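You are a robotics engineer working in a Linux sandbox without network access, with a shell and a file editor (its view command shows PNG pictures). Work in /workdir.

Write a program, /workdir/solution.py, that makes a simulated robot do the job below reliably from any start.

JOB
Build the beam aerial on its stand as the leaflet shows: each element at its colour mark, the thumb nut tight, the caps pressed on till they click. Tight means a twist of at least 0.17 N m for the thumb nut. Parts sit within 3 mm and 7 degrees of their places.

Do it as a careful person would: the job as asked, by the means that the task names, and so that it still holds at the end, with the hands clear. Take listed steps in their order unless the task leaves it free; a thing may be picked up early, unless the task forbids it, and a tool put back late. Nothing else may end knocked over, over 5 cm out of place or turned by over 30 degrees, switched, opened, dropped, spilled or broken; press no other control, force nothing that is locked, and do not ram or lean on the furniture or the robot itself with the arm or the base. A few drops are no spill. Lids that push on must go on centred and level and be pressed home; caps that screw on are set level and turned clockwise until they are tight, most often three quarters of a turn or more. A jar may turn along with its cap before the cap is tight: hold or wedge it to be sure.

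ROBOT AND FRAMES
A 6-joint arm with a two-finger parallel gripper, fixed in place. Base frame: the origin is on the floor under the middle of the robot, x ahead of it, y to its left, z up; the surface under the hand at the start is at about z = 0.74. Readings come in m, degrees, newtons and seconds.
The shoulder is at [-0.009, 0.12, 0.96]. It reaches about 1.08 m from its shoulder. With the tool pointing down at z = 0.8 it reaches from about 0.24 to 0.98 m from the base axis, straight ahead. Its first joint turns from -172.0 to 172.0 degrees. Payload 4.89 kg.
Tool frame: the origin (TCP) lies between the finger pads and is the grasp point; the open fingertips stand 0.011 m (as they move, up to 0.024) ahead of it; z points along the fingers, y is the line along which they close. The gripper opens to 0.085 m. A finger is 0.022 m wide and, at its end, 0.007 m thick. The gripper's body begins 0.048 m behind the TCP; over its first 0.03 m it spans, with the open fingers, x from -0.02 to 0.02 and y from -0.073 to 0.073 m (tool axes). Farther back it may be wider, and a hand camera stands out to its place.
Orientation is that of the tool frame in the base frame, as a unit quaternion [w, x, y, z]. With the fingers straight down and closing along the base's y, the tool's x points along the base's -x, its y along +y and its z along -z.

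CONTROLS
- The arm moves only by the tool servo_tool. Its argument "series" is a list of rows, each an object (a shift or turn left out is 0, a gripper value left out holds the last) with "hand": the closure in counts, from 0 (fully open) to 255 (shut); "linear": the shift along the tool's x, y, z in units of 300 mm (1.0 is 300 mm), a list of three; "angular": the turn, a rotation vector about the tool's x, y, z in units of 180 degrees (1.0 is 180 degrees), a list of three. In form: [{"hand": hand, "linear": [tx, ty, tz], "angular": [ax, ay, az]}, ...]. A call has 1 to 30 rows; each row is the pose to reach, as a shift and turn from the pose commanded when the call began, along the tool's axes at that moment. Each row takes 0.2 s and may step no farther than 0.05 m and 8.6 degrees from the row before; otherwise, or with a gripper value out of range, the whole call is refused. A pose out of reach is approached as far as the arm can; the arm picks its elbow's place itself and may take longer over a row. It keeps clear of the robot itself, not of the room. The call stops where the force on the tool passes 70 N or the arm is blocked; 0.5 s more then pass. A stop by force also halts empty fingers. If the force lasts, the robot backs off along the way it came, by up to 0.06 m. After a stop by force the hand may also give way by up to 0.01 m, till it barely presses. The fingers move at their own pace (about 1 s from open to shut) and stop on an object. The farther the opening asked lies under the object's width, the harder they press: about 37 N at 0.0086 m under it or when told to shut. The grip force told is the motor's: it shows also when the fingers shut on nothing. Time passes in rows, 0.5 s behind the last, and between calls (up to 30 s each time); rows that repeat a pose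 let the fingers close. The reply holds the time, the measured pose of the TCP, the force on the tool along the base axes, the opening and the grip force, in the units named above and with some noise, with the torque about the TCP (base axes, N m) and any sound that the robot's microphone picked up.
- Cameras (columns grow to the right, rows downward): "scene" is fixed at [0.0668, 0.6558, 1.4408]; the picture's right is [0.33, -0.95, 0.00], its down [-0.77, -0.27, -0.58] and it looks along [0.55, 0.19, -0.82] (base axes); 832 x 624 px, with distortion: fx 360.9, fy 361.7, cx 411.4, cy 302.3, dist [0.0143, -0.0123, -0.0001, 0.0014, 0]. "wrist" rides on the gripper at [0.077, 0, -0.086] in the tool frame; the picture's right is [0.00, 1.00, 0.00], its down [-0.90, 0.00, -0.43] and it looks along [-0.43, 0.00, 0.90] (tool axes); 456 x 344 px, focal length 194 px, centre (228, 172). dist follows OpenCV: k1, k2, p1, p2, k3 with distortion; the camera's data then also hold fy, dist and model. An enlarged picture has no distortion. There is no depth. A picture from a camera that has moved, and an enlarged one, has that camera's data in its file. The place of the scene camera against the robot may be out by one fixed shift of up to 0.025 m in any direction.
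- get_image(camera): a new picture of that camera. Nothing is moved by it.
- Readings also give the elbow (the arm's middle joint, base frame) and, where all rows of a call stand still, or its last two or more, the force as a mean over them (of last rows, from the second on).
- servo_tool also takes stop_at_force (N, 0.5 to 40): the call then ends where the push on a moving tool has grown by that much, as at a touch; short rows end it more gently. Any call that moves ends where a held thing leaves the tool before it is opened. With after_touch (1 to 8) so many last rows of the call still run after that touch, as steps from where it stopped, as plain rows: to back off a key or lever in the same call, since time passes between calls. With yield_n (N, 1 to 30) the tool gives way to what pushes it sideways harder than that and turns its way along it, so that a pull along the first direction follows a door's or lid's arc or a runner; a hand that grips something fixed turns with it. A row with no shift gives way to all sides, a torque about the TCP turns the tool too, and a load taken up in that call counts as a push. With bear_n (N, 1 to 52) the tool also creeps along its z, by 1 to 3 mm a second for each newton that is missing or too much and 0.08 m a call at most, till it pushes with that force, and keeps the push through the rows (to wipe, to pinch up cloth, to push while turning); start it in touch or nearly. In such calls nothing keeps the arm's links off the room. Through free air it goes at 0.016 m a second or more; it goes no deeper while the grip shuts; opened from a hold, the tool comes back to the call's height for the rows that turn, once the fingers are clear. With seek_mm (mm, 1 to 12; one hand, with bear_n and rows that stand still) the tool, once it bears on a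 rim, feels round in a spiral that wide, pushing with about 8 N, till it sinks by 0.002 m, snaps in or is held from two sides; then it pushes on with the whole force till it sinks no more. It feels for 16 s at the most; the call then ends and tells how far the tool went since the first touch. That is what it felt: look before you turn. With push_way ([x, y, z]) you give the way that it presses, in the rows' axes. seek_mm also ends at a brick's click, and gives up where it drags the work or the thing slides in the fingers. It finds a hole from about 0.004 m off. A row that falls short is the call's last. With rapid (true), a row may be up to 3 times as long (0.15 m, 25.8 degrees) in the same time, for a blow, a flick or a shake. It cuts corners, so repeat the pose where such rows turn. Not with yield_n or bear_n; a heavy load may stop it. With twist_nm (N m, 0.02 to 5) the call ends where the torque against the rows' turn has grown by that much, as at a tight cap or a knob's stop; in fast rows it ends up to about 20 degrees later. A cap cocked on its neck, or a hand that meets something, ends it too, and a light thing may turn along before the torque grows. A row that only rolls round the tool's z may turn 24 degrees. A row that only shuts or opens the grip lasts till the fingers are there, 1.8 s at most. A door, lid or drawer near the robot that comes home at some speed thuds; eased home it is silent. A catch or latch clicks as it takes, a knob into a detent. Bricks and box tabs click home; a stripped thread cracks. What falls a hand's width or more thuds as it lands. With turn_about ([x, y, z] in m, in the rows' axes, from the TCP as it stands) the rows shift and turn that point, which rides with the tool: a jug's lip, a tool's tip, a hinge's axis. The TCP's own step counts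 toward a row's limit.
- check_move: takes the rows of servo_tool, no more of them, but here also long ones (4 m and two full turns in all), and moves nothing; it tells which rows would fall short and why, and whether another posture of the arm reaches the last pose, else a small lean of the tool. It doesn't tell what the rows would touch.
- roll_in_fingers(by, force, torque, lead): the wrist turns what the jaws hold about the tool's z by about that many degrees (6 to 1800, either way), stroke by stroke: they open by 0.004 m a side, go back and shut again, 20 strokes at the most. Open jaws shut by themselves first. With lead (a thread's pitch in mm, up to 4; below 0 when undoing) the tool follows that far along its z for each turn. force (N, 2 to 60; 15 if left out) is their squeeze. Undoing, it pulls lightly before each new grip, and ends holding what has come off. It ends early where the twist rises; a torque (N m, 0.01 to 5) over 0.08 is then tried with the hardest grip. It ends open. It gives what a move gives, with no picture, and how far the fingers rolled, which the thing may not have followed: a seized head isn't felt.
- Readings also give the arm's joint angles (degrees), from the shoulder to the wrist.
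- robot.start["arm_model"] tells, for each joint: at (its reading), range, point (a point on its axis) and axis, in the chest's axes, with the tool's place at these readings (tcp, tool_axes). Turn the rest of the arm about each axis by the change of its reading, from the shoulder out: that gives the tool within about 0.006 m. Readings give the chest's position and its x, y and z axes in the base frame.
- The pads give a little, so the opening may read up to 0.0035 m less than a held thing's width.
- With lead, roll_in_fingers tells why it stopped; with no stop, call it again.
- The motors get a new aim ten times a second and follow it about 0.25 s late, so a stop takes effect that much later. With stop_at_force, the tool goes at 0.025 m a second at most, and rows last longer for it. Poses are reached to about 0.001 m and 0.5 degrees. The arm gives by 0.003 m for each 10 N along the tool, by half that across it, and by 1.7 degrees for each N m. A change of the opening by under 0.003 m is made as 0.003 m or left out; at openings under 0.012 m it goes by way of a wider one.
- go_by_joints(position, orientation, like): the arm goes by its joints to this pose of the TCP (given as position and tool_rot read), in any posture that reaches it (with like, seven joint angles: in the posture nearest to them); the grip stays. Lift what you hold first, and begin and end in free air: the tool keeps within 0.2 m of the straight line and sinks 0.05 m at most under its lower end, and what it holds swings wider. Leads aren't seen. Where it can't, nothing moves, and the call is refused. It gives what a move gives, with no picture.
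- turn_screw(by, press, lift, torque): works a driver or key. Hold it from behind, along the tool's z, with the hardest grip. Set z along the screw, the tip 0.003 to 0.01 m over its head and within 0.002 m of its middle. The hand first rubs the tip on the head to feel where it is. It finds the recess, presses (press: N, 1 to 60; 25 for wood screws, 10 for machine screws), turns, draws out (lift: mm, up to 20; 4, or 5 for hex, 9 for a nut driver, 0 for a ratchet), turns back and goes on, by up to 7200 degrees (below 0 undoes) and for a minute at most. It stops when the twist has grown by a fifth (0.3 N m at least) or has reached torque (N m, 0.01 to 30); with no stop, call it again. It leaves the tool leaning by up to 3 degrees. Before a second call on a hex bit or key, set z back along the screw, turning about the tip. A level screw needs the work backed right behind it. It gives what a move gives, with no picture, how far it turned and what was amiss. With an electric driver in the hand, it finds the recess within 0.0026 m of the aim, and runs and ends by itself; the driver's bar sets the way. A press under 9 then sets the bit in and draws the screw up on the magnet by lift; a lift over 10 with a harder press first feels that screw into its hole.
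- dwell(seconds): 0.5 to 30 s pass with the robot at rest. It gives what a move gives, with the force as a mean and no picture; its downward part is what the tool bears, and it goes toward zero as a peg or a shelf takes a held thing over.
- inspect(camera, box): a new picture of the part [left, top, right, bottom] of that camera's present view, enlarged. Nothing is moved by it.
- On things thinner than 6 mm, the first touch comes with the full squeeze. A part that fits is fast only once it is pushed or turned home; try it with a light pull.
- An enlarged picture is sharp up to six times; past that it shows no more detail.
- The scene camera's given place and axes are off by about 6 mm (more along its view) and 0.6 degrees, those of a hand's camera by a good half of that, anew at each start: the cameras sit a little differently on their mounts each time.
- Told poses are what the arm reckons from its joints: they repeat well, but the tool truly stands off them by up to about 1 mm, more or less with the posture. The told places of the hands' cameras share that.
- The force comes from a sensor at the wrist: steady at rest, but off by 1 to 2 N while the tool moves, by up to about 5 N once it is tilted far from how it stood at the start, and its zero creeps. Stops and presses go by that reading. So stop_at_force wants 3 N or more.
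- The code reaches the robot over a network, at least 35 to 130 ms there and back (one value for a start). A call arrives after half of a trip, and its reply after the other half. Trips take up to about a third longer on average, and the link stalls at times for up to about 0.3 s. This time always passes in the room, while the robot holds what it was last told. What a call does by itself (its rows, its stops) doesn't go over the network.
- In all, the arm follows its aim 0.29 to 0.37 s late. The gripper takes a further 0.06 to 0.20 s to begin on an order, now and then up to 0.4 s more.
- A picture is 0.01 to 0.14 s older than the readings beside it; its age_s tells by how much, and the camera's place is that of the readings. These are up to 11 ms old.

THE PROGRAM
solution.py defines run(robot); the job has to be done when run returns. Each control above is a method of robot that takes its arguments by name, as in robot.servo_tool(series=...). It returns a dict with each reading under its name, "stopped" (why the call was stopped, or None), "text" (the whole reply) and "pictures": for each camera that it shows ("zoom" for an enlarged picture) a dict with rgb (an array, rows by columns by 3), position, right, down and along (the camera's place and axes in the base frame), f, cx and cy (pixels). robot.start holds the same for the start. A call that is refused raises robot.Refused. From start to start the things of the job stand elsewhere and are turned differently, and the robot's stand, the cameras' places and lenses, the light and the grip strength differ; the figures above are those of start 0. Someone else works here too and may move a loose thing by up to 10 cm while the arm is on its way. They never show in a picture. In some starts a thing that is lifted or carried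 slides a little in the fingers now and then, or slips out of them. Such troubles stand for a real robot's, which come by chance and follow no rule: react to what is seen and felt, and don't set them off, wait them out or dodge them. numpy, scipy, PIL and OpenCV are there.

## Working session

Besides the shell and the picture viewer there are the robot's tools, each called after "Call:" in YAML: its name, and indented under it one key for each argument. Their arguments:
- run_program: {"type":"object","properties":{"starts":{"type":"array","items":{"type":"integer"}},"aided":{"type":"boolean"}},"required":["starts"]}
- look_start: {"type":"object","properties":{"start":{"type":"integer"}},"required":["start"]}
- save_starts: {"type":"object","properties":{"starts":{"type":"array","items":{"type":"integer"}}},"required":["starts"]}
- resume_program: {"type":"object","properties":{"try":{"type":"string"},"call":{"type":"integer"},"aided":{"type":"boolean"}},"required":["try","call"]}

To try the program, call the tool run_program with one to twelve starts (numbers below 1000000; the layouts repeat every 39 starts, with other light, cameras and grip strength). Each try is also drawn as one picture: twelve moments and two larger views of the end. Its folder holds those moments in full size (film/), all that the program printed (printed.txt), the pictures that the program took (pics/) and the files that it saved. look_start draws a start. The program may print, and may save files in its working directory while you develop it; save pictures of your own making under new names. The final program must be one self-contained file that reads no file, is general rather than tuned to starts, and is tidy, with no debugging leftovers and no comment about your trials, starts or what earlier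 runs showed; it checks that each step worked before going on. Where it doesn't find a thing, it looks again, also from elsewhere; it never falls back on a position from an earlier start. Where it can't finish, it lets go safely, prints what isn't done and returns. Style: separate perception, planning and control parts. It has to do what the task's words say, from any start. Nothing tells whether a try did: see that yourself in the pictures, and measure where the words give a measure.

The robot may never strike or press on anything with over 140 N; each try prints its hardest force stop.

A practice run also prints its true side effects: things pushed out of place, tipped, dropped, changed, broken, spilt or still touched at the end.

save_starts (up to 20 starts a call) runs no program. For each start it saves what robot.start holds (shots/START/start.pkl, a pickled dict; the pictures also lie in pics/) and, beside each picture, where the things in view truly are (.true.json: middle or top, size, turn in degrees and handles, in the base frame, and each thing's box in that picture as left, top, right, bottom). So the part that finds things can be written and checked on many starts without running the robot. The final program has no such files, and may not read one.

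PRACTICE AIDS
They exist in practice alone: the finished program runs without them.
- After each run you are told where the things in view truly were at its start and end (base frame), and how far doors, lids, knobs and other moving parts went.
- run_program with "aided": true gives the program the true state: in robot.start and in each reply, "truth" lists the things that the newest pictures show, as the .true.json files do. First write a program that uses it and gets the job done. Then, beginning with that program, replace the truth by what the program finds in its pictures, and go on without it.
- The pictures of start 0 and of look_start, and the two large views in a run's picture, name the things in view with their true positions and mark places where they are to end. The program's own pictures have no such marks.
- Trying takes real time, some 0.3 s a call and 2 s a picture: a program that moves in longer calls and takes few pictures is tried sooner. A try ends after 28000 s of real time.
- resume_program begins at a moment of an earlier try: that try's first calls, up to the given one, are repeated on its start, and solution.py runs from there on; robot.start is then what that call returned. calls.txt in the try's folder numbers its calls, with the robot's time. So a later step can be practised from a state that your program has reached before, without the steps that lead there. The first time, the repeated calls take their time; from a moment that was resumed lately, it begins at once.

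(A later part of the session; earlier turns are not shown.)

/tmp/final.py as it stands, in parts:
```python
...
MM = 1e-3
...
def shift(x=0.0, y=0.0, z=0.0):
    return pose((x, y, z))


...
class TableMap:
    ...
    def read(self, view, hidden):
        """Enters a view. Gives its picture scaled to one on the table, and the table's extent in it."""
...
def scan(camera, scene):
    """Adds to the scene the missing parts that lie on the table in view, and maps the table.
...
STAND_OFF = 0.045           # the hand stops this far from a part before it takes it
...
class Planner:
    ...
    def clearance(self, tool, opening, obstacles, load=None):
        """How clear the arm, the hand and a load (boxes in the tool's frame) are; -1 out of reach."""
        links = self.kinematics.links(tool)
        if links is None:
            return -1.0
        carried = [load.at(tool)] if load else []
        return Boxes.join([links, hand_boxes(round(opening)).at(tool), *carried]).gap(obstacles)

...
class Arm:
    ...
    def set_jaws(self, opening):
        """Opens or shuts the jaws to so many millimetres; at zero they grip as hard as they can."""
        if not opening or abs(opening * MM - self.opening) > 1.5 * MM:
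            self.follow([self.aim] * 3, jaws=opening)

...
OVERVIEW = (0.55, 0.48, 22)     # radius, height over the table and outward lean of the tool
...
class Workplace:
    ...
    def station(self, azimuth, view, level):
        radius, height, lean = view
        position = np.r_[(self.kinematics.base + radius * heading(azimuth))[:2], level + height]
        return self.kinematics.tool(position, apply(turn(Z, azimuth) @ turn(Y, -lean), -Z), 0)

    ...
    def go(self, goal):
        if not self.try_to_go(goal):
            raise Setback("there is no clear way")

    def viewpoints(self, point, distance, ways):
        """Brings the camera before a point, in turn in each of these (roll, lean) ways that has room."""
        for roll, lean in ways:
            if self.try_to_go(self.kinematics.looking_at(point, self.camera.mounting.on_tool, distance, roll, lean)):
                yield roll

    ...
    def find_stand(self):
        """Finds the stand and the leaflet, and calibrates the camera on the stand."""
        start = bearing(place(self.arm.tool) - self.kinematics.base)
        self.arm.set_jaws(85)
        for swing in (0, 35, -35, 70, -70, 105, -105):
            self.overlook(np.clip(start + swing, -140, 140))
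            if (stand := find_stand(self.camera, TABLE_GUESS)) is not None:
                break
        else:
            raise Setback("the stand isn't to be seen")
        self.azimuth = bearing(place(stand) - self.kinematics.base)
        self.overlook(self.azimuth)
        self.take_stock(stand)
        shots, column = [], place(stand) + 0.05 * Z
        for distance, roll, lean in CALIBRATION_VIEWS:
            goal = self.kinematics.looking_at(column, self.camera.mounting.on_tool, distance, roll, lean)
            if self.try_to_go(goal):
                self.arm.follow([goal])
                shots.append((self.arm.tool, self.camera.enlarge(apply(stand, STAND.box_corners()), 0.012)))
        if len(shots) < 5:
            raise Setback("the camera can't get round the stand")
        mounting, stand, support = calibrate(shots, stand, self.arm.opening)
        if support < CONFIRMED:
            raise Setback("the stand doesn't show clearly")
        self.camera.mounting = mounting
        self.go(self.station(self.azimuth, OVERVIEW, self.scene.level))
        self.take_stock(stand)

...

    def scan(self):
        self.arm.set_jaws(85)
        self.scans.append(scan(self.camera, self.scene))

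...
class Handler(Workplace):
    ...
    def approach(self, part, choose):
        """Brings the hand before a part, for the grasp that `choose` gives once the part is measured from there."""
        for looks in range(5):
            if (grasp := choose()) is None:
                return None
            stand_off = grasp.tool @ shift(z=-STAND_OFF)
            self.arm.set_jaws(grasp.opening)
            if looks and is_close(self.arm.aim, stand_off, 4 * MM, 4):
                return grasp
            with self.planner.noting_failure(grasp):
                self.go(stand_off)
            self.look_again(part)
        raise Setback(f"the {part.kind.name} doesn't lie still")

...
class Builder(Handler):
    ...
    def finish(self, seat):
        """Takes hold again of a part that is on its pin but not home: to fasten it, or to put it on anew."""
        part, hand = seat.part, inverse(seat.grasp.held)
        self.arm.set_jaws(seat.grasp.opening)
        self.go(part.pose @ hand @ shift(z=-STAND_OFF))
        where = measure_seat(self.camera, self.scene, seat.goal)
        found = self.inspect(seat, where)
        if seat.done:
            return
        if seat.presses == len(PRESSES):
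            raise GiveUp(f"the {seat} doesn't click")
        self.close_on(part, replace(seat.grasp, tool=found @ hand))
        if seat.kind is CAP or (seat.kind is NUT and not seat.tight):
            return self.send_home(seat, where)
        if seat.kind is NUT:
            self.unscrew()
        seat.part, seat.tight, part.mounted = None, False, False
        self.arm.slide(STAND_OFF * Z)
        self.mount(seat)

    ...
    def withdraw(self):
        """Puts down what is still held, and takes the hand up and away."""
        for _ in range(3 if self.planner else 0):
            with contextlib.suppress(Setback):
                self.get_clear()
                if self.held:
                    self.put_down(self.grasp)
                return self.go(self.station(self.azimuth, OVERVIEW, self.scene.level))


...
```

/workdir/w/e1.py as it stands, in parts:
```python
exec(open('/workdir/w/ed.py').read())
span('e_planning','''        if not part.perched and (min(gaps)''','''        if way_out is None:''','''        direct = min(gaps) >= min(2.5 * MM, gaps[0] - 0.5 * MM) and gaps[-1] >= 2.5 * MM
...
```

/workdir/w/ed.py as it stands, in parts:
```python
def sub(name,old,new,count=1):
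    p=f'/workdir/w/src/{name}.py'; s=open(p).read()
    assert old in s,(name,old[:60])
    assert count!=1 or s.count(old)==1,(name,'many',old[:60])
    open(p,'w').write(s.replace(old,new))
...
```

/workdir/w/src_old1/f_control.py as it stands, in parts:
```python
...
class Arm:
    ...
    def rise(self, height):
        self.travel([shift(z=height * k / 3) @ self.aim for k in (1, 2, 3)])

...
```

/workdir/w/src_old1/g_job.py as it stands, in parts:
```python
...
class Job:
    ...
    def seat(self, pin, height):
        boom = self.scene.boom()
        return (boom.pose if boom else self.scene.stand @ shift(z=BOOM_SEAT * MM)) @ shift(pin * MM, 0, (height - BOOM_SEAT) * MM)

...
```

```bash
cd /workdir; cat w/src/f_control.py w/src/b_parts.py; cat w/ed.py
```

```text
# =============================================================================
# Control: the arm and the jaws
# =============================================================================

JAMMED = 12     # newtons on the tool that neither a load nor the sensor's error explains


class Setback(Exception):
    """A step went wrong in a way that another try may mend."""


class Arm:
    """Moves the tool through poses of the base frame, and keeps the latest readings."""
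    COUNTS, OPENINGS = (255, 225, 200, 170, 128, 0), (0, 9.9, 18.0, 27.9, 41.8, 85.3)

    def __init__(self, robot):
        self.robot = robot
        self.clicks = 0
        self.note(robot.start)
        self.aim = self.tool

    def note(self, reply):
        self.reply, self.stopped = reply, reply.get("stopped") or ""
        self.tool = pose(reply["position"], Rotation.from_quat(np.roll(reply["tool_rot"], -1)).as_matrix())
        self.opening = reply["opening"]
        self.force = np.array(reply["ft_force"])
        self.clicks += any(sound in str(reply.get("heard")) for sound in ("snap", "click"))

    def call(self, control, **arguments):
        try:
            self.note(control(**arguments))
        except self.robot.Refused as refusal:
            self.aim = self.tool
            raise Setback(f"a move was refused: {refusal}") from refusal
        if "left the tool" in self.stopped:
            self.aim = self.tool
            raise Setback("the part slipped out of the fingers")

    def follow(self, poses, jaws=None, **options):
        """Goes through poses that lie close together. Tells whether it got there without a stop."""
        steps = []
        for start, end in zip([self.aim, *poses], poses):
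            step = inverse(start) @ end
            count = int(max(np.linalg.norm(place(step)) / 0.045, angle_of(step) / 8)) + 1
            steps += [blend(start, end, (k + 1) / count) for k in range(count)]
        for first in range(0, len(steps), 30):
            moves = [inverse(self.aim) @ step for step in steps[first:first + 30]]
            rows = [{"linear": (place(move) / 0.3).tolist(), "angular": (rotation_vector(move) / np.pi).tolist()}
                    for move in moves]
            if jaws is not None:
                rows[0]["hand"] = round(float(np.interp(jaws, self.OPENINGS, self.COUNTS)))
            self.call(self.robot.servo_tool, series=rows, **options)
            self.aim = steps[first:first + 30][-1]
            if self.stopped or not is_close(self.tool, self.aim, 0.02, 6):
                self.aim = self.tool
                return False
        return True

    def travel(self, poses):
        """Goes through free air and comes to rest at the last pose."""
        if not self.follow([*poses, poses[-1], poses[-1]]):
            raise Setback(f"the arm didn't get there: {self.stopped or 'it fell short'}")
        if not is_close(self.tool, self.aim, 1.5 * MM, 1.0):
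            self.trim(1.0 * MM)

    def trim(self, tolerance):
        """Makes small moves until the readings show the tool at its aim."""
        goal = self.aim
        for _ in range(6):
            if is_close(self.tool, goal, tolerance, 0.4) or self.is_jammed():
                break
            self.aim = self.tool
            self.follow([goal] * 3)
        if not is_close(self.tool, goal, 2 * MM, 1.5):
            self.aim = self.tool
            raise Setback("the hand is held off its aim")
        self.aim = goal

    def feel(self, goal, force):
        """Goes slowly and straight toward the goal. Tells whether it touched something before."""
        count = int(np.linalg.norm(place(goal) - place(self.aim)) / (2 * MM)) + 1
        return not self.follow([blend(self.aim, goal, (k + 1) / count) for k in range(count)], stop_at_force=force)

    def slide(self, offset):
        """Goes straight by this offset (base frame), at an easy pace."""
        count = int(np.linalg.norm(offset) / 0.016) + 1
        self.travel([pose(np.multiply(offset, k / count)) @ self.aim for k in range(1, count + 1)])

    def back_off(self, distance):
        self.slide(-distance * self.aim[:3, 2])

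    def set_jaws(self, opening):
        """Opens or shuts the jaws to so many millimetres; at zero they grip as hard as they can."""
        if not opening or abs(opening * MM - self.opening) > 1.5 * MM:
            self.follow([self.aim] * 3, jaws=opening)

    def grips(self, grasp):
        """Whether the jaws have shut as far as this grasp lets them; the pads give a little."""
        return -3.5 - grasp.give < self.opening / MM - grasp.width < 2

    def is_jammed(self):
        """Whether the tool has just run into something, or bears on it."""
        return any(word in self.stopped for word in ("its limit", "blocked")) or np.linalg.norm(self.force) > JAMMED

    def seek(self):
        """Lets a held part that bears on a rim feel round for the way down."""
        self.follow([self.aim] * 3, bear_n=8, seek_mm=3, push_way=(-self.aim[2, :3]).tolist())
        self.aim = self.tool

    def roll(self, **options):
        """Turns what the jaws hold about the tool's axis. Tells how far the fingers rolled."""
        self.call(self.robot.roll_in_fingers, **options)
        self.aim = self.tool
        return abs(float(self.reply.get("fingers rolled", 0)))


# =============================================================================
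# The kit and the hand: shapes in millimetres, each about its hole, underside at zero
# =============================================================================

SIDES = (1, -1)
PINS = (-150, -85, -42, 48, 135)
BOOM_SEAT, BOOM_TOP, STUD_TOP, PIN_TOP = 64, 84, 92, 112    # heights over the table
SADDLE_SEAT, ELEMENT_SEAT, CAP_SEAT = 76, 88, 102
MARK = (14.5, 19.5)                                         # a colour mark's span, from its pin
HUES = {"red": 0, "gold": 43, "green": 135, "blue": 220, "purple": 278, "orange": 20, "teal": 185}
ELEMENT_LENGTHS = {"red": 172, "gold": 163, "green": 153, "blue": 147, "purple": 141}


def peg(radius, foot, top, x=0.0):
    return lathe([(radius, foot), (radius, top - 1.3), (radius - 1, top)], (x, 0, 0), sides=20)


def hole(radius, height, x=0.0, y=0.0, normal=Z):
    return circle(radius, (x, y, height)), normal


LOCATING_PIN = Shape([peg(2.45, BOOM_SEAT, 73, 22)], spacing=0.3)
STAND = Shape(
    [block((-48, 48), (-38, 38), (0, 6)), lathe([(12.5, 6), (12.5, 56)]), block((-30, 30), (-15.4, 15.4), (56, 64)),
     peg(3, BOOM_SEAT, STUD_TOP), *LOCATING_PIN.solids]
    + [prism(0, (-26, 26), [(s * 10.4, 64), (s * 15.4, 64), (s * 15.4, 72), (s * 12.2, 72), (s * 10.4, 70)])
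       for s in SIDES],
    [hole(4, 6.3, a * 38, b * 28) for a in SIDES for b in SIDES], spacing=1.2)

LEAFLET = Shape([block((-211, 211), (0, 303), (-2, 0))], spacing=6.0)   # x along its lower edge
LEAFLET_FOOT = Shape([block((-211, 211), (0, 195), (0, 2))], spacing=20.0)
LEAFLET_SLOPE = turn(X, 60)


@dataclass(frozen=True)
class Grip:
    """Where the pads take a part (millimetres, in the part's frame)."""
    width: float
    centre: tuple           # a point that has to lie between the pads
    across: int             # the axis along which they close
    bite: float             # how far the fingertips go past that point, at the most
    cost: float = 0.0
    least_bite: float = 2.5


@dataclass(eq=False)
class Kind:
    """A sort of part."""
    name: str
    colour: str
    shape: Shape
    twins: tuple            # the turns about its hole that leave it looking the same
    tumbles: list           # the attitudes, other than upright, in which it can lie
    grips: list             # with these it can be put on the aerial
    other_grips: list       # with these it can only be moved or turned over

    @property
    def attitudes(self):
        return [pose(), *self.tumbles]

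    @property
    def is_long(self):
        return self.shape.sides.max() > 0.1


ROUND = tuple(range(0, 360, 15))

BOOM = Kind(
    "boom", "white",
    Shape([block((-176, 162), (-10, 10), (0, 20))] + [peg(2.5, 20, 48, x) for x in PINS],
          [hole(radius, z, x, normal=up) for radius, x in ((3.4, 0), (2.9, 22)) for z, up in ((20, Z), (0, -Z))]
          + [([(x + MARK[a], b * 9.5, 20) for a, b in ((0, 1), (1, 1), (1, -1), (0, -1))], Z) for x in PINS], 1.0),
    (0,), [turn(X, 90), turn(X, -90)],
    [Grip(20, (x, 0, 15), 1, 7, abs(x + 7) / 25) for x in (-7, -63, 70)],
    [Grip(48, (-63.5, 0, 38), 0, 8, 1), Grip(70, (-117.5, 0, 38), 0, 8, 6)]     # over two pins: on one it swivels
    + [Grip(20, (x, 0, 10), 2, 7, abs(x + 7) / 25) for x in (-7, -63, 70)])

NUT = Kind(
    "thumb nut", "orange",
    Shape([lathe([(7, 0), (7, 4.15)]), lathe([(12, 4.15), (12, 14.95)])],
          [hole(3.2, 14.95), hole(3.2, 0, normal=-Z)], 0.5),
    ROUND, [turn(X, 90), turn(X, 180)], [Grip(24, (0, 0, 10), 0, 6.5)], [Grip(24, (0, 0, 7.5), 0, 4, 0.5)])

SADDLE = Kind(
    "saddle", "white",
    Shape([block((-13, 13), (-15.5, 15.5), (8, 12))]
          + [prism(0, (-13, 13), [(s * 10.4, 8), (s * 15.5, 8), (s * 15.5, 0), (s * 12, 0), (s * 10.4, 1.9)])
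             for s in SIDES]
          + [prism(1, (-15.5, 15.5), [(s * 7.4, 12), (s * 13, 12), (s * 13, 20), (s * 9.2, 20), (s * 7.4, 18)])
             for s in SIDES],
          [hole(3, 12), hole(3, 8, normal=-Z)], 0.5),
    (0, 180), [turn(X, 90), turn(Y, 90), turn(X, 180)],
    [Grip(31, (0, 0, 9), 1, 5.5), Grip(26, (0, 0, 13), 0, 4, 0.3)], [])

ELEMENTS = {colour: Kind(
    f"{colour} element", colour,
    Shape([block((-7, 7), (-15, 15), (0, 14)), lathe([(3.8, -length / 2), (3.8, length / 2)], (0, 0, 7), axis=1)],
          [hole(2.85, 14), hole(2.85, 0, normal=-Z)], 0.7),
    (0, 180), [turn(Y, 90)], [Grip(14, (0, 0, 9), 0, 5)],
    [Grip(14, (0, 0, 7), 2, 4)] + [Grip(30, (x, 0, 12), 1, 1.8, 4, 1.8) for x in (-5, 5)]
    + [Grip(7.5, (0, s * y, 7), across, 7, y / 20, 3.5) for s in SIDES for y in (30, 47, 62) for across in (0, 2)])
    for colour, length in ELEMENT_LENGTHS.items()}

CAP = Kind(
    "cap", "black", Shape([lathe([(8.4, 0), (8.4, 14), (6.5, 16.5)])], [hole(3.2, 0, normal=-Z)], 0.5),
    ROUND, [turn(X, 90), turn(X, 180)], [Grip(17, (0, 0, 10), 0, 6.5)], [Grip(17, (0, 0, 3), 0, 6.5, 0.5)])

KIT = {BOOM: 1, **{kind: 1 for kind in ELEMENTS.values()}, NUT: 1, SADDLE: 5, CAP: 5}


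@dataclass(eq=False)
class Part:
    kind: Kind
    pose: np.ndarray
    mounted: bool = False
    perched: bool = False       # it lies on or against something, not flat on the table
    parked: bool = False        # it has been put where it is out of the way

    @property
    def is_upright(self):
        return self.pose[2, 2] > 0.99 and not self.perched

    @property
    def middle(self):
        return apply(self.pose, self.kind.shape.middle)


def resting(kind, attitude, centre, degrees, level):
    """The pose of a part that lies in this attitude on a level plane, its middle over this point."""
    turned = turn(Z, degrees) @ attitude
    middle = apply(turned, kind.shape.middle)
    lowest = apply(turned, kind.shape.corners)[:, 2].min()
    return shift(centre[0] - middle[0], centre[1] - middle[1], level - lowest) @ turned


def fingertips(opening):
    """How far the fingertips stand ahead of the tool's origin at this opening (millimetres)."""
    return np.sqrt(57.5 ** 2 - (opening / 2 - 5.7) ** 2) - 33.5


@functools.lru_cache(maxsize=None)
def fingers(opening):
    tip, inner = fingertips(opening), opening / 2
    pieces = [(11, 0, 6.6, 37.5, 0), (7.5, 6.6, 13.5, 38, 6), (14, 0, 32, 58, 37)]
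    return [block((-half, half), (s * (inner + near), s * (inner + far)), (tip - top, tip - end))
            for half, near, far, top, end in pieces for s in SIDES]


HAND_CAMERA = (0.077, 0.0, -0.086)
HAND_BODY = [block((-20, 20), (-73, 73), (-100, -48)), block((-20, 20), (-45, 45), (-48, -36)),
             block((-40, 40), (-40, 40), (-290, -78)), block((-55, 99), (-15, 15), (-122, -81))]
def sub(name,old,new,count=1):
    p=f'/workdir/w/src/{name}.py'; s=open(p).read()
    assert old in s,(name,old[:60])
    assert count!=1 or s.count(old)==1,(name,'many',old[:60])
    open(p,'w').write(s.replace(old,new))
def span(name,start,end,new):
    p=f'/workdir/w/src/{name}.py'; s=open(p).read()
    assert s.count(start)==1,(name,s.count(start),start)
    i=s.index(start); j=s.index(end,i+1) if end else len(s)
    open(p,'w').write(s[:i]+new+s[j:])
def add(name,new):
    open(f'/workdir/w/src/{name}.py','a').write(new)
```

```bash
cd /workdir; cp -r w/src w/src_old4; python - <<'E'
exec(open('/workdir/w/ed.py').read())
sub('g_job','''    def viewpoints(self, point''','''    def rise(self):
        self.go(self.station(self.azimuth, OVERVIEW, self.scene.level))

    def ready_jaws(self, opening):
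        """Sets the empty jaws to so many millimetres; where they would meet something, the hand rises first."""
        obstacles, now = self.planner.obstacles(), self.arm.opening / MM
        room = [self.planner.clearance(self.arm.aim, width, obstacles) for width in np.linspace(now, opening, 8)]
        if min(room) < min(3 * MM, room[0] - MM):
            self.rise()
        self.arm.set_jaws(opening)

    def viewpoints(self, point''')
sub('g_job','''        self.camera.mounting = mounting
        self.go(self.station(self.azimuth, OVERVIEW, self.scene.level))
''','''        self.camera.mounting = mounting
        self.rise()
''')
sub('g_job','''                return self.go(self.station(self.azimuth, OVERVIEW, self.scene.level))
''','''                return self.rise()
''')
sub('g_job','''    def scan(self):
        self.arm.set_jaws(85)
''','''    def scan(self):
        self.ready_jaws(85)
''')
sub('g_job','''            stand_off = grasp.tool @ shift(z=-STAND_OFF)
            self.arm.set_jaws(grasp.opening)
''','''            stand_off = grasp.tool @ shift(z=-STAND_OFF)
            self.ready_jaws(grasp.opening)
''')
sub('g_job','''        self.arm.set_jaws(seat.grasp.opening)
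        self.go(part.pose''','''        self.ready_jaws(seat.grasp.opening)
        self.go(part.pose''')
E
python w/final.py; grep -n "set_jaws\|ready_jaws" solution.py; cat w/hooks.py | head -60; cat w/exp_slip.py; cat w/lg.sh; cat w/tm.py
```

```text
unused def run
2231 lines
1687:    def set_jaws(self, opening):
1797:    def ready_jaws(self, opening):
1803:        self.arm.set_jaws(opening)
1820:                self.arm.set_jaws(self.grasp.opening)
1840:        self.arm.set_jaws(85)
1880:        self.ready_jaws(85)
1946:            self.ready_jaws(grasp.opening)
1960:                self.arm.set_jaws(0)
1964:            self.arm.set_jaws(grasp.opening)
1980:        self.arm.set_jaws(self.grasp.opening)
2109:        self.ready_jaws(seat.grasp.opening)


# ---- development only ----
import pickle as _pickle, time as _time, traceback as _tb
np.set_printoptions(suppress=True, precision=4, linewidth=200)
_log = None; _count = [0]; _calls = []; _states = []; _views = {}; _last = {"opening": 0.085}
def _overlay(v, items):
    im = cv2.resize(v.rgb[:, :, ::-1], None, fx=1.5, fy=1.5, interpolation=cv2.INTER_CUBIC)
    for it in items:
        shape, T = it[:2]
        s = Sight(v, shape, list(it[2]) if len(it) > 2 else []); C = inverse(v.pose) @ T
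        pts, tg, n, tr = s.match(C, 2)
        if not len(pts): continue
        px = v.pixels(apply(C, pts)); m = np.abs(((px - tg) * n).sum(1))
        for u, ok in zip(px, (tr > 0.3) & (m < 1.3)):
            cv2.circle(im, tuple(np.round((u + 0.5) * 1.5 - 0.5).astype(int).tolist()), 0, (0, 255, 0) if ok else (0, 0, 255), -1)
    return im
def trace(*words, view=None, items=(), scene=None, planner=None, mounting=None):
    text = " ".join(f"{w:.3f}" if isinstance(w, float) else str(w) for w in words)
    if view is not None:
        _count[0] += 1
        im = _overlay(view, items); cv2.putText(im, f"{_count[0]} " + text[:70], (4, 16), 0, 0.5, (0, 255, 255), 1)
        _views[_count[0]] = dict(words=text, png=cv2.imencode(".png", view.rgb)[1], geo={k: getattr(view, k) for k in ("focal", "centre", "size", "pose", "tool")}, opening=_last["opening"], truth=_calls[-1][2].get("truth"), poses=[it[1] for it in items], call=len(_calls) - 1, parts=[(p.kind.name, p.pose, p.mounted) for p in _last["scene"].parts] if "scene" in _last else [])
        cv2.imwrite(f"t{_count[0]:03d}.jpg", im); text += f" <t{_count[0]:03d}>"
    if scene is not None:
        _last["scene"] = scene
        _pickle.dump(dict(stand=scene.stand, leaflet=scene.leaflet, parts=[(p.kind.name, p.pose, p.mounted) for p in scene.parts], seen=scene.map.seen, bare=scene.map.bare, points=scene.map.points[0, 0], furniture=[(b.frames, b.halves) for b in planner.furniture], mounting=mounting and vars(mounting)), open(words[0] + ".pkl", "wb"))
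        text += " missing " + str([k.name for k in scene.missing()]) + f" n={len(scene.parts)}"
    if words[0] in ("SETBACK", "GIVE UP") and "scene" in _last:
        _states.append(dict(words=text, call=len(_calls) - 1, parts=[(p.kind.name, p.pose, p.mounted, p.perched) for p in _last["scene"].parts])); text += f" <s{len(_states) - 1}>"
    if _log: _log.write(text + "\n"); _log.flush()
class _Recorder:
    def __init__(s, robot): s.r = robot; s.start = robot.start; s.Refused = robot.Refused; _calls.append(("start", {}, robot.start))
    def __getattr__(s, name):
        def call(**kw):
            r = getattr(s.r, name)(**kw); _calls.append((name, kw, {k: v for k, v in r.items() if k != "pictures"})); _last["opening"] = r.get("opening", _last["opening"])
            if name not in ("inspect", "get_image"):
                known = ("time_s", "position", "tool_rot", "ft_", "opening", "grip_force", "joint", "elbow", "chest")
                rest = " | ".join(l for l in r["text"].splitlines() if l.strip() and not l.startswith(known + ("mean force",)))
                o = {k: v for k, v in kw.items() if k != "series"}
                hand = kw.get("series", [{}])[0].get("hand", "")
                if o or rest or hand != "" or r["stopped"]:
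                    _log.write(f"   #{len(_calls)-1} t={r['time_s']} {name} {len(kw.get('series', []))} {o} h={hand} p={r['position']} f={r['ft_force']} tq={r['ft_torque']} op={r['opening']} g={r['grip_force']} {rest[:400]}\n")
            return r
        return call
_run = run
def run(robot):
    global _log
    _log = open("log.txt", "w"); t = _time.time()
    try: _run(_Recorder(robot))
    except Exception: _log.write(_tb.format_exc()); print(_tb.format_exc()[-600:])
    finally:
        _log.write(f"real {_time.time()-t:.0f}s cpu {_time.process_time():.0f}s calls {len(_calls)}\n"); _log.flush()
        _pickle.dump(_calls, open("calls.pkl", "wb")); _pickle.dump(_views, open("views.pkl", "wb")); _pickle.dump(_states, open("states.pkl", "wb"))
_scan = scan
def scan(camera, scene):
    out = _scan(camera, scene); trace("scan", view=out[0]); _views[_count[0]]["masks"] = (np.packbits(np.array([*out[1].values(), out[2]])), list(out[1])); return out
def _run(robot):
    job = Builder(robot); arm = job.arm
    rng = np.random.default_rng(int(abs(robot.start["position"][0]) * 1e4) + 1); dropped = {}
    travel = arm.travel
    def slipping(poses):
        part = job.held
        over = part and not part.mounted and len(poses) > 6 and job.scene.things()[0][0] is STAND and AERIAL.distance(apply(inverse(job.scene.stand), place(poses[-1]) - 0.05 * Z)) < 0
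        if over and dropped.get(part.kind.colour + part.kind.name, 0) < (2 if part.kind in (CAP, SADDLE) else 1) and rng.random() < (0.7 if part.kind in (BOOM, NUT) else 0.4):
            dropped[part.kind.colour + part.kind.name] = dropped.get(part.kind.colour + part.kind.name, 0) + 1
            k = len(poses) - rng.integers(0, 4)
            travel(poses[:k])
            if k >= len(poses) - 1: travel([pose(np.r_[rng.normal(0, 0.008, 2), 0.004]) @ arm.aim @ turn(Z, rng.normal(0, 8))])
            try: arm.set_jaws(job.grasp.opening + 6); arm.set_jaws(0)
            except Setback: pass
            trace("DROPPED", part.kind.name, place(arm.tool), [(t["centre"], t["tilt"]) for t in _calls[-1][2]["truth"] if KINDS_.get(t["name"]) is part.kind])
            if arm.opening > 2 * MM: return travel(poses[k - 1:])
            raise Setback("the part slipped out of the fingers")
        travel(poses)
    arm.travel = slipping
    try: job.prepare(); job.build()
    except (GiveUp, Setback) as reason: trace("GIVE UP", reason); print(reason)
    job.withdraw(); print([str(seat) for seat in job.seats if not seat.done])
KINDS_ = {'aerial boom': BOOM, 'thumb nut': NUT, 'element saddle': SADDLE, 'keeper cap': CAP, **{k.name: k for k in KIT}}
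#!/bin/sh
# compact log: lg.sh RUN [pattern]
grep -v '^   #' /workdir/runs/$1/log.txt | sed 's/  */ /g; s/\([0-9]\.[0-9][0-9]\)[0-9]*/\1/g' | grep -E "${2:-.}" | cut -c1-170
import sys,cv2,numpy as np
n=int(sys.argv[1]); ims=[]
for a in sys.argv[2:]:
    if '_' in a: run=a; continue
    for i in range(int(a.split('-')[0]),int(a.split('-')[-1])+1):
        im=cv2.imread(f'/workdir/runs/{run}/t{i:03d}.jpg')
        if im is not None: ims.append(im)
while len(ims)%n: ims.append(np.zeros_like(ims[0]))
im=np.vstack([np.hstack(ims[i:i+n]) for i in range(0,len(ims),n)])
if im.shape[1]>1800: im=cv2.resize(im,None,fx=1800/im.shape[1],fy=1800/im.shape[1],interpolation=cv2.INTER_AREA)
cv2.imwrite('/workdir/w/v.png',im)
```

```bash
cd /workdir; cat w/src/d_survey.py
```

```text
# =============================================================================
# Perception 2: the camera, and what lies on the table
# =============================================================================

# The share of a shape's edges that has to show: for a find in one picture, in several, and where it is expected.
RECOGNISED, BORNE_OUT, CONFIRMED = 0.62, 0.5, 0.38
NOT_SLID = 0.56     # half of a long part's edges would still match if it had been slid along


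class Camera:
    """Takes pictures with the hand's camera."""

    def __init__(self, robot, arm):
        self.robot, self.arm = robot, arm
        self.sample = robot.start["pictures"]["wrist"]
        self.mounting = Mounting(inverse(arm.tool) @ told_pose(self.sample))

    def whole(self):
        return View(self.robot.get_image(camera="wrist")["pictures"]["wrist"], self.mounting, self.arm.opening)

    def enlarge(self, points, margin):
        """An enlarged picture that holds these points and a margin (metres) round them."""
        size = np.array(self.sample["rgb"].shape[1::-1])
        in_camera = apply(inverse(self.arm.tool @ self.mounting.on_tool), points)
        scale = self.sample["f"] / np.maximum(in_camera[:, 2:], 0.03)
        pixels = in_camera[:, :2] * scale + (self.sample["cx"], self.sample["cy"])
        low, high = (pixels - margin * scale).min(axis=0), (pixels + margin * scale).max(axis=0)
        extent = size * np.clip(((high - low) / size).max(), 1 / 6, 1.0)
        corner = np.clip((low + high - extent) / 2, 0, size - extent)
        box = [int(round(value)) for value in (*corner, *(corner + extent))]
        return self.robot.inspect(camera="wrist", box=box)["pictures"]["zoom"]

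    def view_of(self, points, margin):
        return View(self.enlarge(points, margin), self.mounting, self.arm.opening)

    def close_up(self, shape, where, margin, within=1.0):
        """A view of a shape, or of as much of it as lies `within` so far of its origin."""
        return self.view_of(apply(where, np.clip(shape.box_corners(), -within, within)), margin)


def hue_and_saturation(colours):
    hsv = cv2.cvtColor(np.asarray(colours, np.float32).reshape(-1, 1, 3), cv2.COLOR_RGB2HSV)
    return hsv[:, 0, 0].reshape(colours.shape[:-1]), hsv[:, 0, 1].reshape(colours.shape[:-1])


def colour_masks(tint):
    """For each colour of the kit, its pixels in a picture that is scaled to one on the table."""
    hue, saturation = hue_and_saturation(tint)
    lightness = tint.max(axis=2)
    nearest = np.argmin([np.abs(wrap(hue - value)) for value in HUES.values()], axis=0)
    vivid = (saturation > 0.35) & (lightness > 0.35)
    masks = {name: vivid & (nearest == index) for index, name in enumerate(HUES)}
    return {**masks, "white": ~vivid & (tint.min(axis=2) > 1.15), "black": ~vivid & (lightness < 0.62)}


@dataclass
class Blob:
    """A patch of one colour, as it would lie on a level plane."""
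    centre: np.ndarray
    length: float
    width: float
    bearing: float


def blobs(view, mask, height):
    count, labels = cv2.connectedComponents(cv2.morphologyEx(mask.astype(np.uint8), cv2.MORPH_CLOSE, np.ones((3, 3))))
    found = []
    for label in range(1, count):
        pixels = np.argwhere(labels == label)[:, ::-1]
        if len(pixels) >= 6:
            points = view.on_level(pixels, height)[:, :2]
            centre, sides, angle = cv2.minAreaRect((points / MM).astype(np.float32))
            found.append(Blob(np.r_[np.array(centre) * MM, height], max(sides) * MM, min(sides) * MM,
                              angle + 90 * (sides[1] > sides[0])))
    return sorted(found, key=lambda blob: -blob.length * blob.width)


class TableMap:
    """Which cells of the table's plane have been seen, and which of them as bare table."""
    CELL = 0.005

    def __init__(self, stand):
        line = np.arange(-0.9, 0.9, self.CELL)
        self.points = place(stand) + line[:, None, None] * X + line[None, :, None] * Y
        self.round_stand = np.abs(np.linalg.norm(self.points - place(stand), axis=2) - 0.1) < 0.04
        self.seen, self.bare = np.zeros((2, len(line), len(line)), bool)

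    def read(self, view, hidden):
        """Enters a view. Gives its picture scaled to one on the table, and the table's extent in it."""
        pixels = np.clip(view.project(self.points), -2e4, 2e4)

        def cells(mask):
            return sample(mask.astype(np.float32), pixels) > 0.9

        def mask_of(chosen):
            return tuple(np.round(pixels[chosen]).astype(int).T[::-1])

        shown = cells(~hidden)
        seeds = shown & (self.round_stand | self.bare)
        smooth, sharp = (cv2.GaussianBlur(view.rgb.astype(np.float32) + 1, (0, 0), blur) for blur in (1.3, 0.6))
        extent, table = np.zeros(hidden.shape, np.uint8), np.zeros(hidden.shape, np.float32)
        if seeds.sum() < 50:
            return sharp, extent > 0
        colour = np.median(smooth[mask_of(seeds)], axis=0)
        light = np.log((smooth / colour).mean(axis=2))
        even = (hue_and_saturation(smooth / colour)[1] < 0.07) & (np.abs(light) < 0.35)
        labels, count = ndimage.label(shown & cells(even & (ndimage.morphological_gradient(light, 3) < 0.07)))
        areas = np.bincount(labels.ravel(), minlength=count + 1) * self.CELL ** 2
        wide = (labels > 0) & (areas[labels] > 0.04)
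        seeded = (labels > 0) & np.isin(labels, labels[seeds & (wide | self.bare)])
        bare = seeded | (wide & np.isin(labels, labels[ndimage.binary_dilation(seeded, iterations=20)]))
        self.seen |= shown
        self.bare |= bare
        if self.bare.any():
            outline = cv2.convexHull(pixels[self.bare & (np.abs(pixels) < 2e3).all(axis=2)].astype(np.int32))
            cv2.fillConvexPoly(extent, outline, 1)
        table[mask_of(bare)] = 1
        weight = cv2.GaussianBlur(table, (0, 0), 15)[..., None] + 1e-3
        shading = (cv2.GaussianBlur(smooth * table[..., None], (0, 0), 15) + 1e-3 * colour) / weight
        return sharp / shading, extent > 0

    def rectangle(self, cells):
        """The pose and half sides of the smallest rectangle round these cells."""
        centre, sides, angle = cv2.minAreaRect((self.points[cells][:, :2] / MM).astype(np.float32))
        return pose((*np.array(centre) * MM, self.points[0, 0, 2])) @ turn(Z, angle), np.array(sides) * MM / 2

    def top(self):
        return self.rectangle(ndimage.binary_opening(self.bare, iterations=3))

    def bulky(self, things):
        """Rectangles round what covers much of the table, other than these (shape, pose) pairs and their shadows."""
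        top, halves = self.top()
        inside = (np.abs(apply(inverse(top), self.points)[..., :2]) < halves - 0.02).all(axis=2)
        covered = self.seen & ~self.bare & inside
        for shape, where in things:
            covered[covered] = shape.distance(apply(inverse(where), self.points[covered])) > 0.025
        disc = cv2.getStructuringElement(cv2.MORPH_ELLIPSE, (13, 13))
        labels, count = ndimage.label(ndimage.binary_opening(covered, disc))
        return [self.rectangle(labels == label) for label in range(1, count + 1)]

    def spots(self):
        """Points of the table, a few centimetres apart and well away from its edges."""
        top, halves = self.top()
        points = self.points[::6, ::6][self.bare[::6, ::6]]
        return points[(np.abs(apply(inverse(top), points)[:, :2]) < halves - 0.1).all(axis=1)]


class Scene:
    """What is known of the workplace."""

    def __init__(self, stand, leaflet):
        self.stand, self.leaflet = stand, leaflet
        self.map = TableMap(stand)
        self.parts = []
        self.refuted = []       # finds that a closer look didn't bear out

    @property
    def level(self):
        return self.stand[2, 3]

    def floor(self, point):
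        """The height of what a small thing over this point lies on: the stand's foot, or the table."""
        foot = STAND.solids[0].corners.max(axis=0)
        return self.level + foot[2] * (np.abs(apply(inverse(self.stand), point)[:2]) < foot[:2]).all()

    def paper(self):
        if self.leaflet is None:
            return []
        return [(LEAFLET, self.leaflet @ LEAFLET_SLOPE), (LEAFLET_FOOT, self.leaflet)]

    def things(self, without=None):
        """The (shape, pose) pairs of the stand and of the parts."""
        return [(STAND, self.stand)] + [(part.kind.shape, part.pose) for part in self.parts if part is not without]

    def near(self, point, reach, without=None):
        return [(shape, where) for shape, where in self.things(without)
                if shape.distance(apply(inverse(where), point)) < reach]

    def boom(self):
        return next((part for part in self.parts if part.kind is BOOM and part.mounted), None)

    def seat_pose(self, pin, height):
        """The pose of a part that sits so far along the boom and so high over the table (millimetres)."""
        boom = self.boom().pose if self.boom() and height > BOOM_SEAT else self.stand @ shift(z=BOOM_SEAT * MM)
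        return boom @ shift(pin * MM, 0, (height - BOOM_SEAT) * MM)

    def loose(self, kind=None):
        return [part for part in self.parts if not part.mounted and kind in (None, part.kind)]

    def missing(self):
        return [kind for kind, count in KIT.items() if sum(part.kind is kind for part in self.parts) < count]


def find_stand(camera, level):
    """The stand's pose, but for a half turn, if it is in view."""
    view = camera.whole()
    masks = colour_masks(cv2.GaussianBlur(view.rgb.astype(np.float32), (0, 0), 1.0) / np.median(view.rgb))
    best, best_support = None, 0.4
    for blob in blobs(view, masks["teal"] & ~view.silhouette([]), level + 0.02)[:8]:
        if 0.05 < blob.width and blob.length < 0.25 and flat_distance(blob.centre, view.eye) < 0.8:
            guess = pose(blob.centre - 0.02 * Z)
            where, support = locate(Sight(camera.close_up(STAND, guess, 0.05), STAND), guess, 0.04, 90, 10 * MM)
            if support > best_support:
                best, best_support = where, support
    return best


def find_leaflet(view, stand):
    """The pose of the leaflet's lower edge: where pale paper within its outline meets darker table."""
    tint, _ = TableMap(stand).read(view, view.silhouette([]))
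    paper = ndimage.binary_fill_holes(colour_masks(tint)["white"])
    paper = ndimage.binary_opening(paper, iterations=8)
    border = view.on_level(np.argwhere(paper & ~ndimage.binary_erosion(paper))[:, ::-1], stand[2, 3])
    border = border[np.linalg.norm(border - place(stand), axis=1) < 0.6]
    if not len(border):
        return None
    pale = cv2.GaussianBlur(np.clip((tint.min(axis=2) - 1) / 0.25, 0, 1), (0, 0), 1.0)
    rim = [(x, 0, 0, 1) for x in np.linspace(-200, 200, 21)]
    rim += [(side * 211, y, -side, 0) for side in SIDES for y in np.linspace(10, 90, 9)]
    inner, outer = (apply(LEAFLET_SLOPE, [(x + step * dx, y + step * dy, 0) for x, y, dx, dy in rim]) * MM
                    for step in (7, -7))

    def contrast(degrees, places):
        inside, outside = (sample(pale, view.project(places[:, None] + apply(turn(Z, degrees), points)))
                           for points in (inner, outer))
        scores = (inside - outside).mean(axis=1)
        return scores.max(), degrees, places[scores.argmax()]

    facing = bearing(place(stand) - view.eye) - 90
    _, degrees, spot = max((contrast(facing + swing, border) for swing in range(-80, 81, 2)), key=lambda c: c[0])
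    score, degrees, spot = max((contrast(degrees + swing / 2, spot + grid(0.015, 0.002)) for swing in range(-6, 7)),
                               key=lambda c: c[0])
    return pose(spot) @ turn(Z, degrees) if score > 0.35 else None


def identify(sight, kind, centre, level, reach, lengthwise=0.0, slack=0.0, expected=Z):
    """The resting pose near this point that fits a part best, and its support.

    `lengthwise` is the bearing of a long part, `expected` the way that the part's hole is thought to point.
    """
    def merit(option):
        where, support = option
        holes = replace(sight, only_drawn=True).support(where, unseen=0.6 * support)
        return support + 0.3 * (holes - 0.6 * support) + 0.04 * (where[:3, 2] @ expected > 0.9)

    found = []
    for attitude in kind.attitudes:
        on_end = abs(attitude[2, 2]) > 0.5
        if kind.is_long:
            first, swing = lengthwise - 90 * kind.shape.sides.argmax(), 5
        else:
            first, swing = 0, 0 if on_end and kind.twins is ROUND else 90
        for half in (0,) if 180 in kind.twins and (on_end or kind.is_long) else (0, 180):
            found.append(locate(sight, resting(kind, attitude, centre, first + half, level), reach, swing, slack=slack))
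    return max(found, key=merit)


def recognise(camera, scene, kind, blob):
    """The part of this kind that makes this blob, or None."""
    length = kind.shape.sides.max()
    shortest, longest = (0.35 * length, 1.25 * length) if kind.is_long else (0.007, 0.075)
    if not shortest < blob.length < longest:
        return None
    if kind.is_long:
        reach, slack = 0.012, abs(length - blob.length) / 2
        span = blob.centre + np.outer(SIDES, heading(blob.bearing)) * (length / 2 + slack)
    else:
        reach, slack = 0.01 + blob.length / 4, 0.0
        span = blob.centre + grid(length / 2, length / 2)
    sight = Sight(camera.view_of(span, reach + 0.008), kind.shape, scene.near(blob.centre, 0.2))
    where, support = identify(sight, kind, blob.centre, scene.floor(blob.centre), reach, blob.bearing, slack)
    trace("recognise", kind.name, place(where), round(where[2, 2]), round(support, 2), view=sight.view, items=[(kind.shape, where, sight.screens)])
    part = Part(kind, where)
    refuted = any(other.kind is kind and flat_distance(other.middle, part.middle) < 0.006 for other in scene.refuted)
    return part if support > RECOGNISED and sight.share_in_sight(where) > 0.55 and not refuted else None


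def scan(camera, scene):
    """Adds to the scene the missing parts that lie on the table in view, and maps the table.

    Gives the view, its colour masks and the table's extent in it.
    """
    view = camera.whole()
    hidden = view.silhouette(scene.things() + scene.paper())
    tint, extent = scene.map.read(view, hidden)
    masks = colour_masks(tint)
    for kind in scene.missing():
        unknown = masks[kind.colour] & extent & ~hidden & ~view.silhouette(scene.things(), 2)
        for blob in blobs(view, unknown, scene.level + 0.012):
            if kind in scene.missing() and not scene.near(blob.centre, 0.003):
                part = recognise(camera, scene, kind, blob)
                if part and not scene.near(part.middle, 0.002):
                    scene.parts.append(part)
    return view, masks, extent


@dataclass
class Lump:
    """A piece of space that several views show in one colour."""
    centre: np.ndarray
    along: np.ndarray
    length: float
    votes: float


def lumps(scene, kind, scans, cell=0.004):
    """The lumps over the table that may be parts of this kind and aren't in the scene, the likeliest first."""
    top, halves = scene.map.top()
    lines = [np.arange(-half - 0.03, half + 0.03, cell) for half in halves] + [np.arange(0.006, 0.15, cell)]
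    cells = apply(top, np.stack(np.meshgrid(*lines, indexing="ij"), axis=-1))
    alike = [(part.kind.shape, part.pose) for part in scene.parts if part.kind.colour == kind.colour]
    votes = np.zeros(cells.shape[:3], np.float32)
    for view, masks, extent in scans:
        extent = ndimage.binary_dilation(extent, iterations=8) & ~view.silhouette(scene.paper() + alike, 1)
        vote = np.where(ndimage.binary_dilation(masks[kind.colour]), 1.0, -1.5 * ~view.silhouette(scene.things(), 1))
        votes += sample((vote * extent).astype(np.float32), view.project(cells))
    labels, _ = ndimage.label(ndimage.binary_dilation(votes > 1.7, iterations=2))
    found = []
    for label, box in enumerate(ndimage.find_objects(labels), 1):
        own = np.where(labels[box] == label, votes[box], 0.0)
        points = cells[box][own > max(1.7, own.max() - 2)]
        along = np.linalg.eigh(np.atleast_2d(np.cov(points.T, bias=True)))[1][:, -1]
        places = (points - points.mean(axis=0)) @ along
        found.append(Lump(points.mean(axis=0) + along * (places.max() + places.min()) / 2, along,
                          np.ptp(places) + cell, own.max() * len(points) ** 0.2))
    size = kind.shape.sides.max()
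    found = [lump for lump in found if 0.3 * size < lump.length < 1.3 * size + 0.08]
    return sorted(found, key=lambda lump: -lump.votes)


def ways_to_lie(kind, lump):
    """Poses, about 17 degrees apart, in which a part would fill this lump."""
    if kind.is_long:
        axis = np.eye(3)[kind.shape.sides.argmax()]
        turns = [pose(rotation=Rotation.align_vectors([side * lump.along], [axis])[0].as_matrix()) @ turn(axis, roll)
                 for side in SIDES[:3 - len(kind.twins)] for roll in range(0, 360, 15)]
        turns = [turned for turned in turns if turned[2, 2] > -0.5]
    else:
        turns = [turn(Z, 137.5 * k) @ turn(Y, np.degrees(np.arccos(height))) @ turn(Z, spin)
                 for k, height in enumerate(np.linspace(-1, 1, 150))
                 for spin in ((0,) if kind.twins is ROUND else range(0, 180, 18))]
    return [pose(lump.centre) @ turned @ pose(-kind.shape.middle) for turned in turns]


def view_of_lump(camera, kind, lump):
    size = kind.shape.sides.max()
    ends = lump.centre + np.outer(SIDES, lump.along) * max(size - lump.length / 2, lump.length / 2) * kind.is_long
    return camera.view_of(ends, 0.02 if kind.is_long else 0.015 + size / 2)


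def recognise_perched(scene, kind, lump, views):
    """The part of this kind that these views show in a lump, or None."""
    sights = [Sight(view, kind.shape, scene.near(lump.centre, 0.25)) for view in views]
    slack = kind.is_long * (abs(kind.shape.sides.max() - lump.length) / 2 + MM)
    where, support = locate_freely(sights, ways_to_lie(kind, lump), slack)
    part = Part(kind, where)
    lying_flat = (Part(kind, resting(kind, attitude @ turn(Z, twin), part.middle, 0, scene.floor(part.middle)))
                  for attitude in kind.attitudes for twin in kind.twins)
    part.perched = not any(where[2, :3] @ other.pose[2, :3] > 0.99 and abs(other.middle[2] - part.middle[2]) < 2 * MM
                           for other in lying_flat)
    shown = np.mean([sight.share_in_sight(where) for sight in sights])
    for sight in sights: trace("perched", kind.name, part.middle, lump.centre, where[2, :3], support, shown, view=sight.view, items=[(kind.shape, where, sight.screens)])
    return part if support > BORNE_OUT and shown > 0.5 and not scene.near(part.middle, 0.0) else None


def sight_of(camera, scene, part, where, margin):
    """A close view of a part that is thought to be at this pose."""
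    view = camera.close_up(part.kind.shape, where, margin, 0.07)
    return Sight(view, part.kind.shape, scene.near(apply(where, part.kind.shape.middle), 0.2, part))


def measure_lying(camera, scene, part, reach):
    """The pose of a loose part that is near by, or None if it is gone; unchanged where its place is hidden."""
    sight = sight_of(camera, scene, part, part.pose, reach + 0.004)
    if sight.share_in_sight(part.pose) < 0.15:
        return part.pose
    if part.perched:
        where, support = locate(sight, part.pose, reach / 2, 2, 0.7 * MM, 0.02)
    else:
        lengthwise = bearing(part.pose[:3, part.kind.shape.sides.argmax()])
        where, support = identify(sight, part.kind, part.middle, scene.floor(part.middle), reach, lengthwise,
                                  expected=part.pose[:3, 2])
    trace("look", part.kind.name, (apply(where, part.kind.shape.middle) - part.middle) / MM, round(where[2, 2]), support, view=sight.view, items=[(part.kind.shape, where, sight.screens)])
    return where if support > (NOT_SLID if part.kind.is_long and not part.perched else CONFIRMED) else None


def measure_gripped(camera, scene, part, guess):
    """The pose in the hand of a part that is gripped but not yet lifted, and its support."""
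    sight = sight_of(camera, scene, part, guess, 0.008)
    where, support = locate(sight, guess, 3 * MM, 0 if part.kind.twins is ROUND else 2)
    trace("gripped", part.kind.name, apply(pose(rotation=sight.view.tool[:3, :3].T), place(where) - place(guess)) / MM, np.degrees(rotation_vector(inverse(guess) @ where))[2], support, view=sight.view, items=[(part.kind.shape, where, sight.screens)])
    return inverse(sight.view.tool) @ where, support


def measure_carried(camera, scene, part, held):
    """The pose in the hand of a part that hangs upright and may have slid, and its support."""
    sight = sight_of(camera, scene, part, camera.arm.tool @ held, 0.01)
    pivot = 3 if part.kind is BOOM else 0
    where, support = locate_upright(sight, sight.view.tool @ held, (-7 * MM, 5 * MM), 0.15 * MM, pivot)
    trace("carried", part.kind.name, (place(inverse(sight.view.tool) @ where) - place(held)) / MM, np.degrees(rotation_vector(inverse(sight.view.tool @ held) @ where)), support, view=sight.view, items=[(part.kind.shape, where, sight.screens)])
    return inverse(sight.view.tool) @ where, support


def measure_seat(camera, scene, seat, carried=()):
    """Where a seat truly is, going by the stand or the boom right round it; `carried` may hide some of that."""
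    boom = scene.boom()
    on_stand = not boom or flat_distance(place(seat), place(scene.stand)) < 0.01
    shape, where = (STAND, scene.stand) if on_stand else (BOOM.shape, boom.pose)
    view = camera.view_of(apply(seat, [(x, y, 0) for x in (-0.05, 0.05) for y in (-0.03, 0.03)]), 0.005)
    screens = [(part.kind.shape, part.pose) for part in scene.parts if part.mounted and part.kind.shape is not shape]
    sight = Sight(view, shape, [*screens, *carried])
    found, support = locate(sight, where, 3 * MM, 1.0, 0.7 * MM)
    trace("seat", apply(pose(rotation=view.tool[:3, :3].T), place(found @ inverse(where) @ seat) - place(seat)) / MM, np.degrees(rotation_vector(found @ inverse(where)))[2], support, view=view, items=[(shape, found, sight.screens)])
    return found @ inverse(where) @ seat if support > CONFIRMED else seat


def measure_on_pin(camera, scene, part, seat):
    """The pose of a part that is on its pin, all the way down or not, and its support."""
    sight = sight_of(camera, scene, part, shift(z=0.005) @ seat, 0.015)
    found = locate_upright(sight, seat, (-3 * MM, 14 * MM), 0.5 * MM)
    if found[1] < BORNE_OUT and part.kind.twins is not ROUND:
        askew = locate(sight, shift(z=8 * MM) @ seat, 2 * MM, 90, 2 * MM)
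        found = max(found, askew, key=lambda option: option[1])
    trace("on pin", part.kind.name, (place(found[0]) - place(seat)) / MM, angle_of(inverse(seat) @ found[0]), found[1], view=sight.view, items=[(part.kind.shape, found[0], sight.screens)])
    return found


def read_marks(view, boom):
    """The colours of the marks beside the boom's pins, or None where they don't show clearly."""
    marks = np.array([[(pin + np.mean(MARK), y, 20) for y in range(-7, 8, 2)] for pin in PINS]) * MM
    bare = np.array([(pin + 26, y, 20) for pin in PINS[:-1] for y in (-6, 6)]) * MM
    picture = view.rgb.astype(np.float32) + 1
    marked, white = (np.median(sample(picture, view.project(apply(boom, spots))), axis=-2) for spots in (marks, bare))
    hues, saturations = hue_and_saturation(marked / white)
    colours = [min(ELEMENTS, key=lambda colour: abs(wrap(hue - HUES[colour]))) for hue in hues]
    trace("marks", hues, saturations, colours, view=view)
    return colours if len(set(colours)) == len(PINS) and saturations.min() > 0.2 else None


def measure_boom(camera, scene):
    """The pose of the clamped boom and the colours of its marks; None for those where it doesn't show clearly."""
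    boom = scene.boom()
    sight = Sight(camera.close_up(BOOM.shape, boom.pose, 0.01), BOOM.shape, scene.near(boom.middle, 0.1, boom))
    where, support = locate(sight, boom.pose, 2 * MM, 1.5, 0.3 * MM)
    trace("boom", (place(where) - place(boom.pose)) / MM, np.degrees(rotation_vector(inverse(boom.pose) @ where))[2], support, view=sight.view, items=[(BOOM.shape, where, sight.screens)])
    return where, read_marks(sight.view, where) if support > BORNE_OUT else None
```

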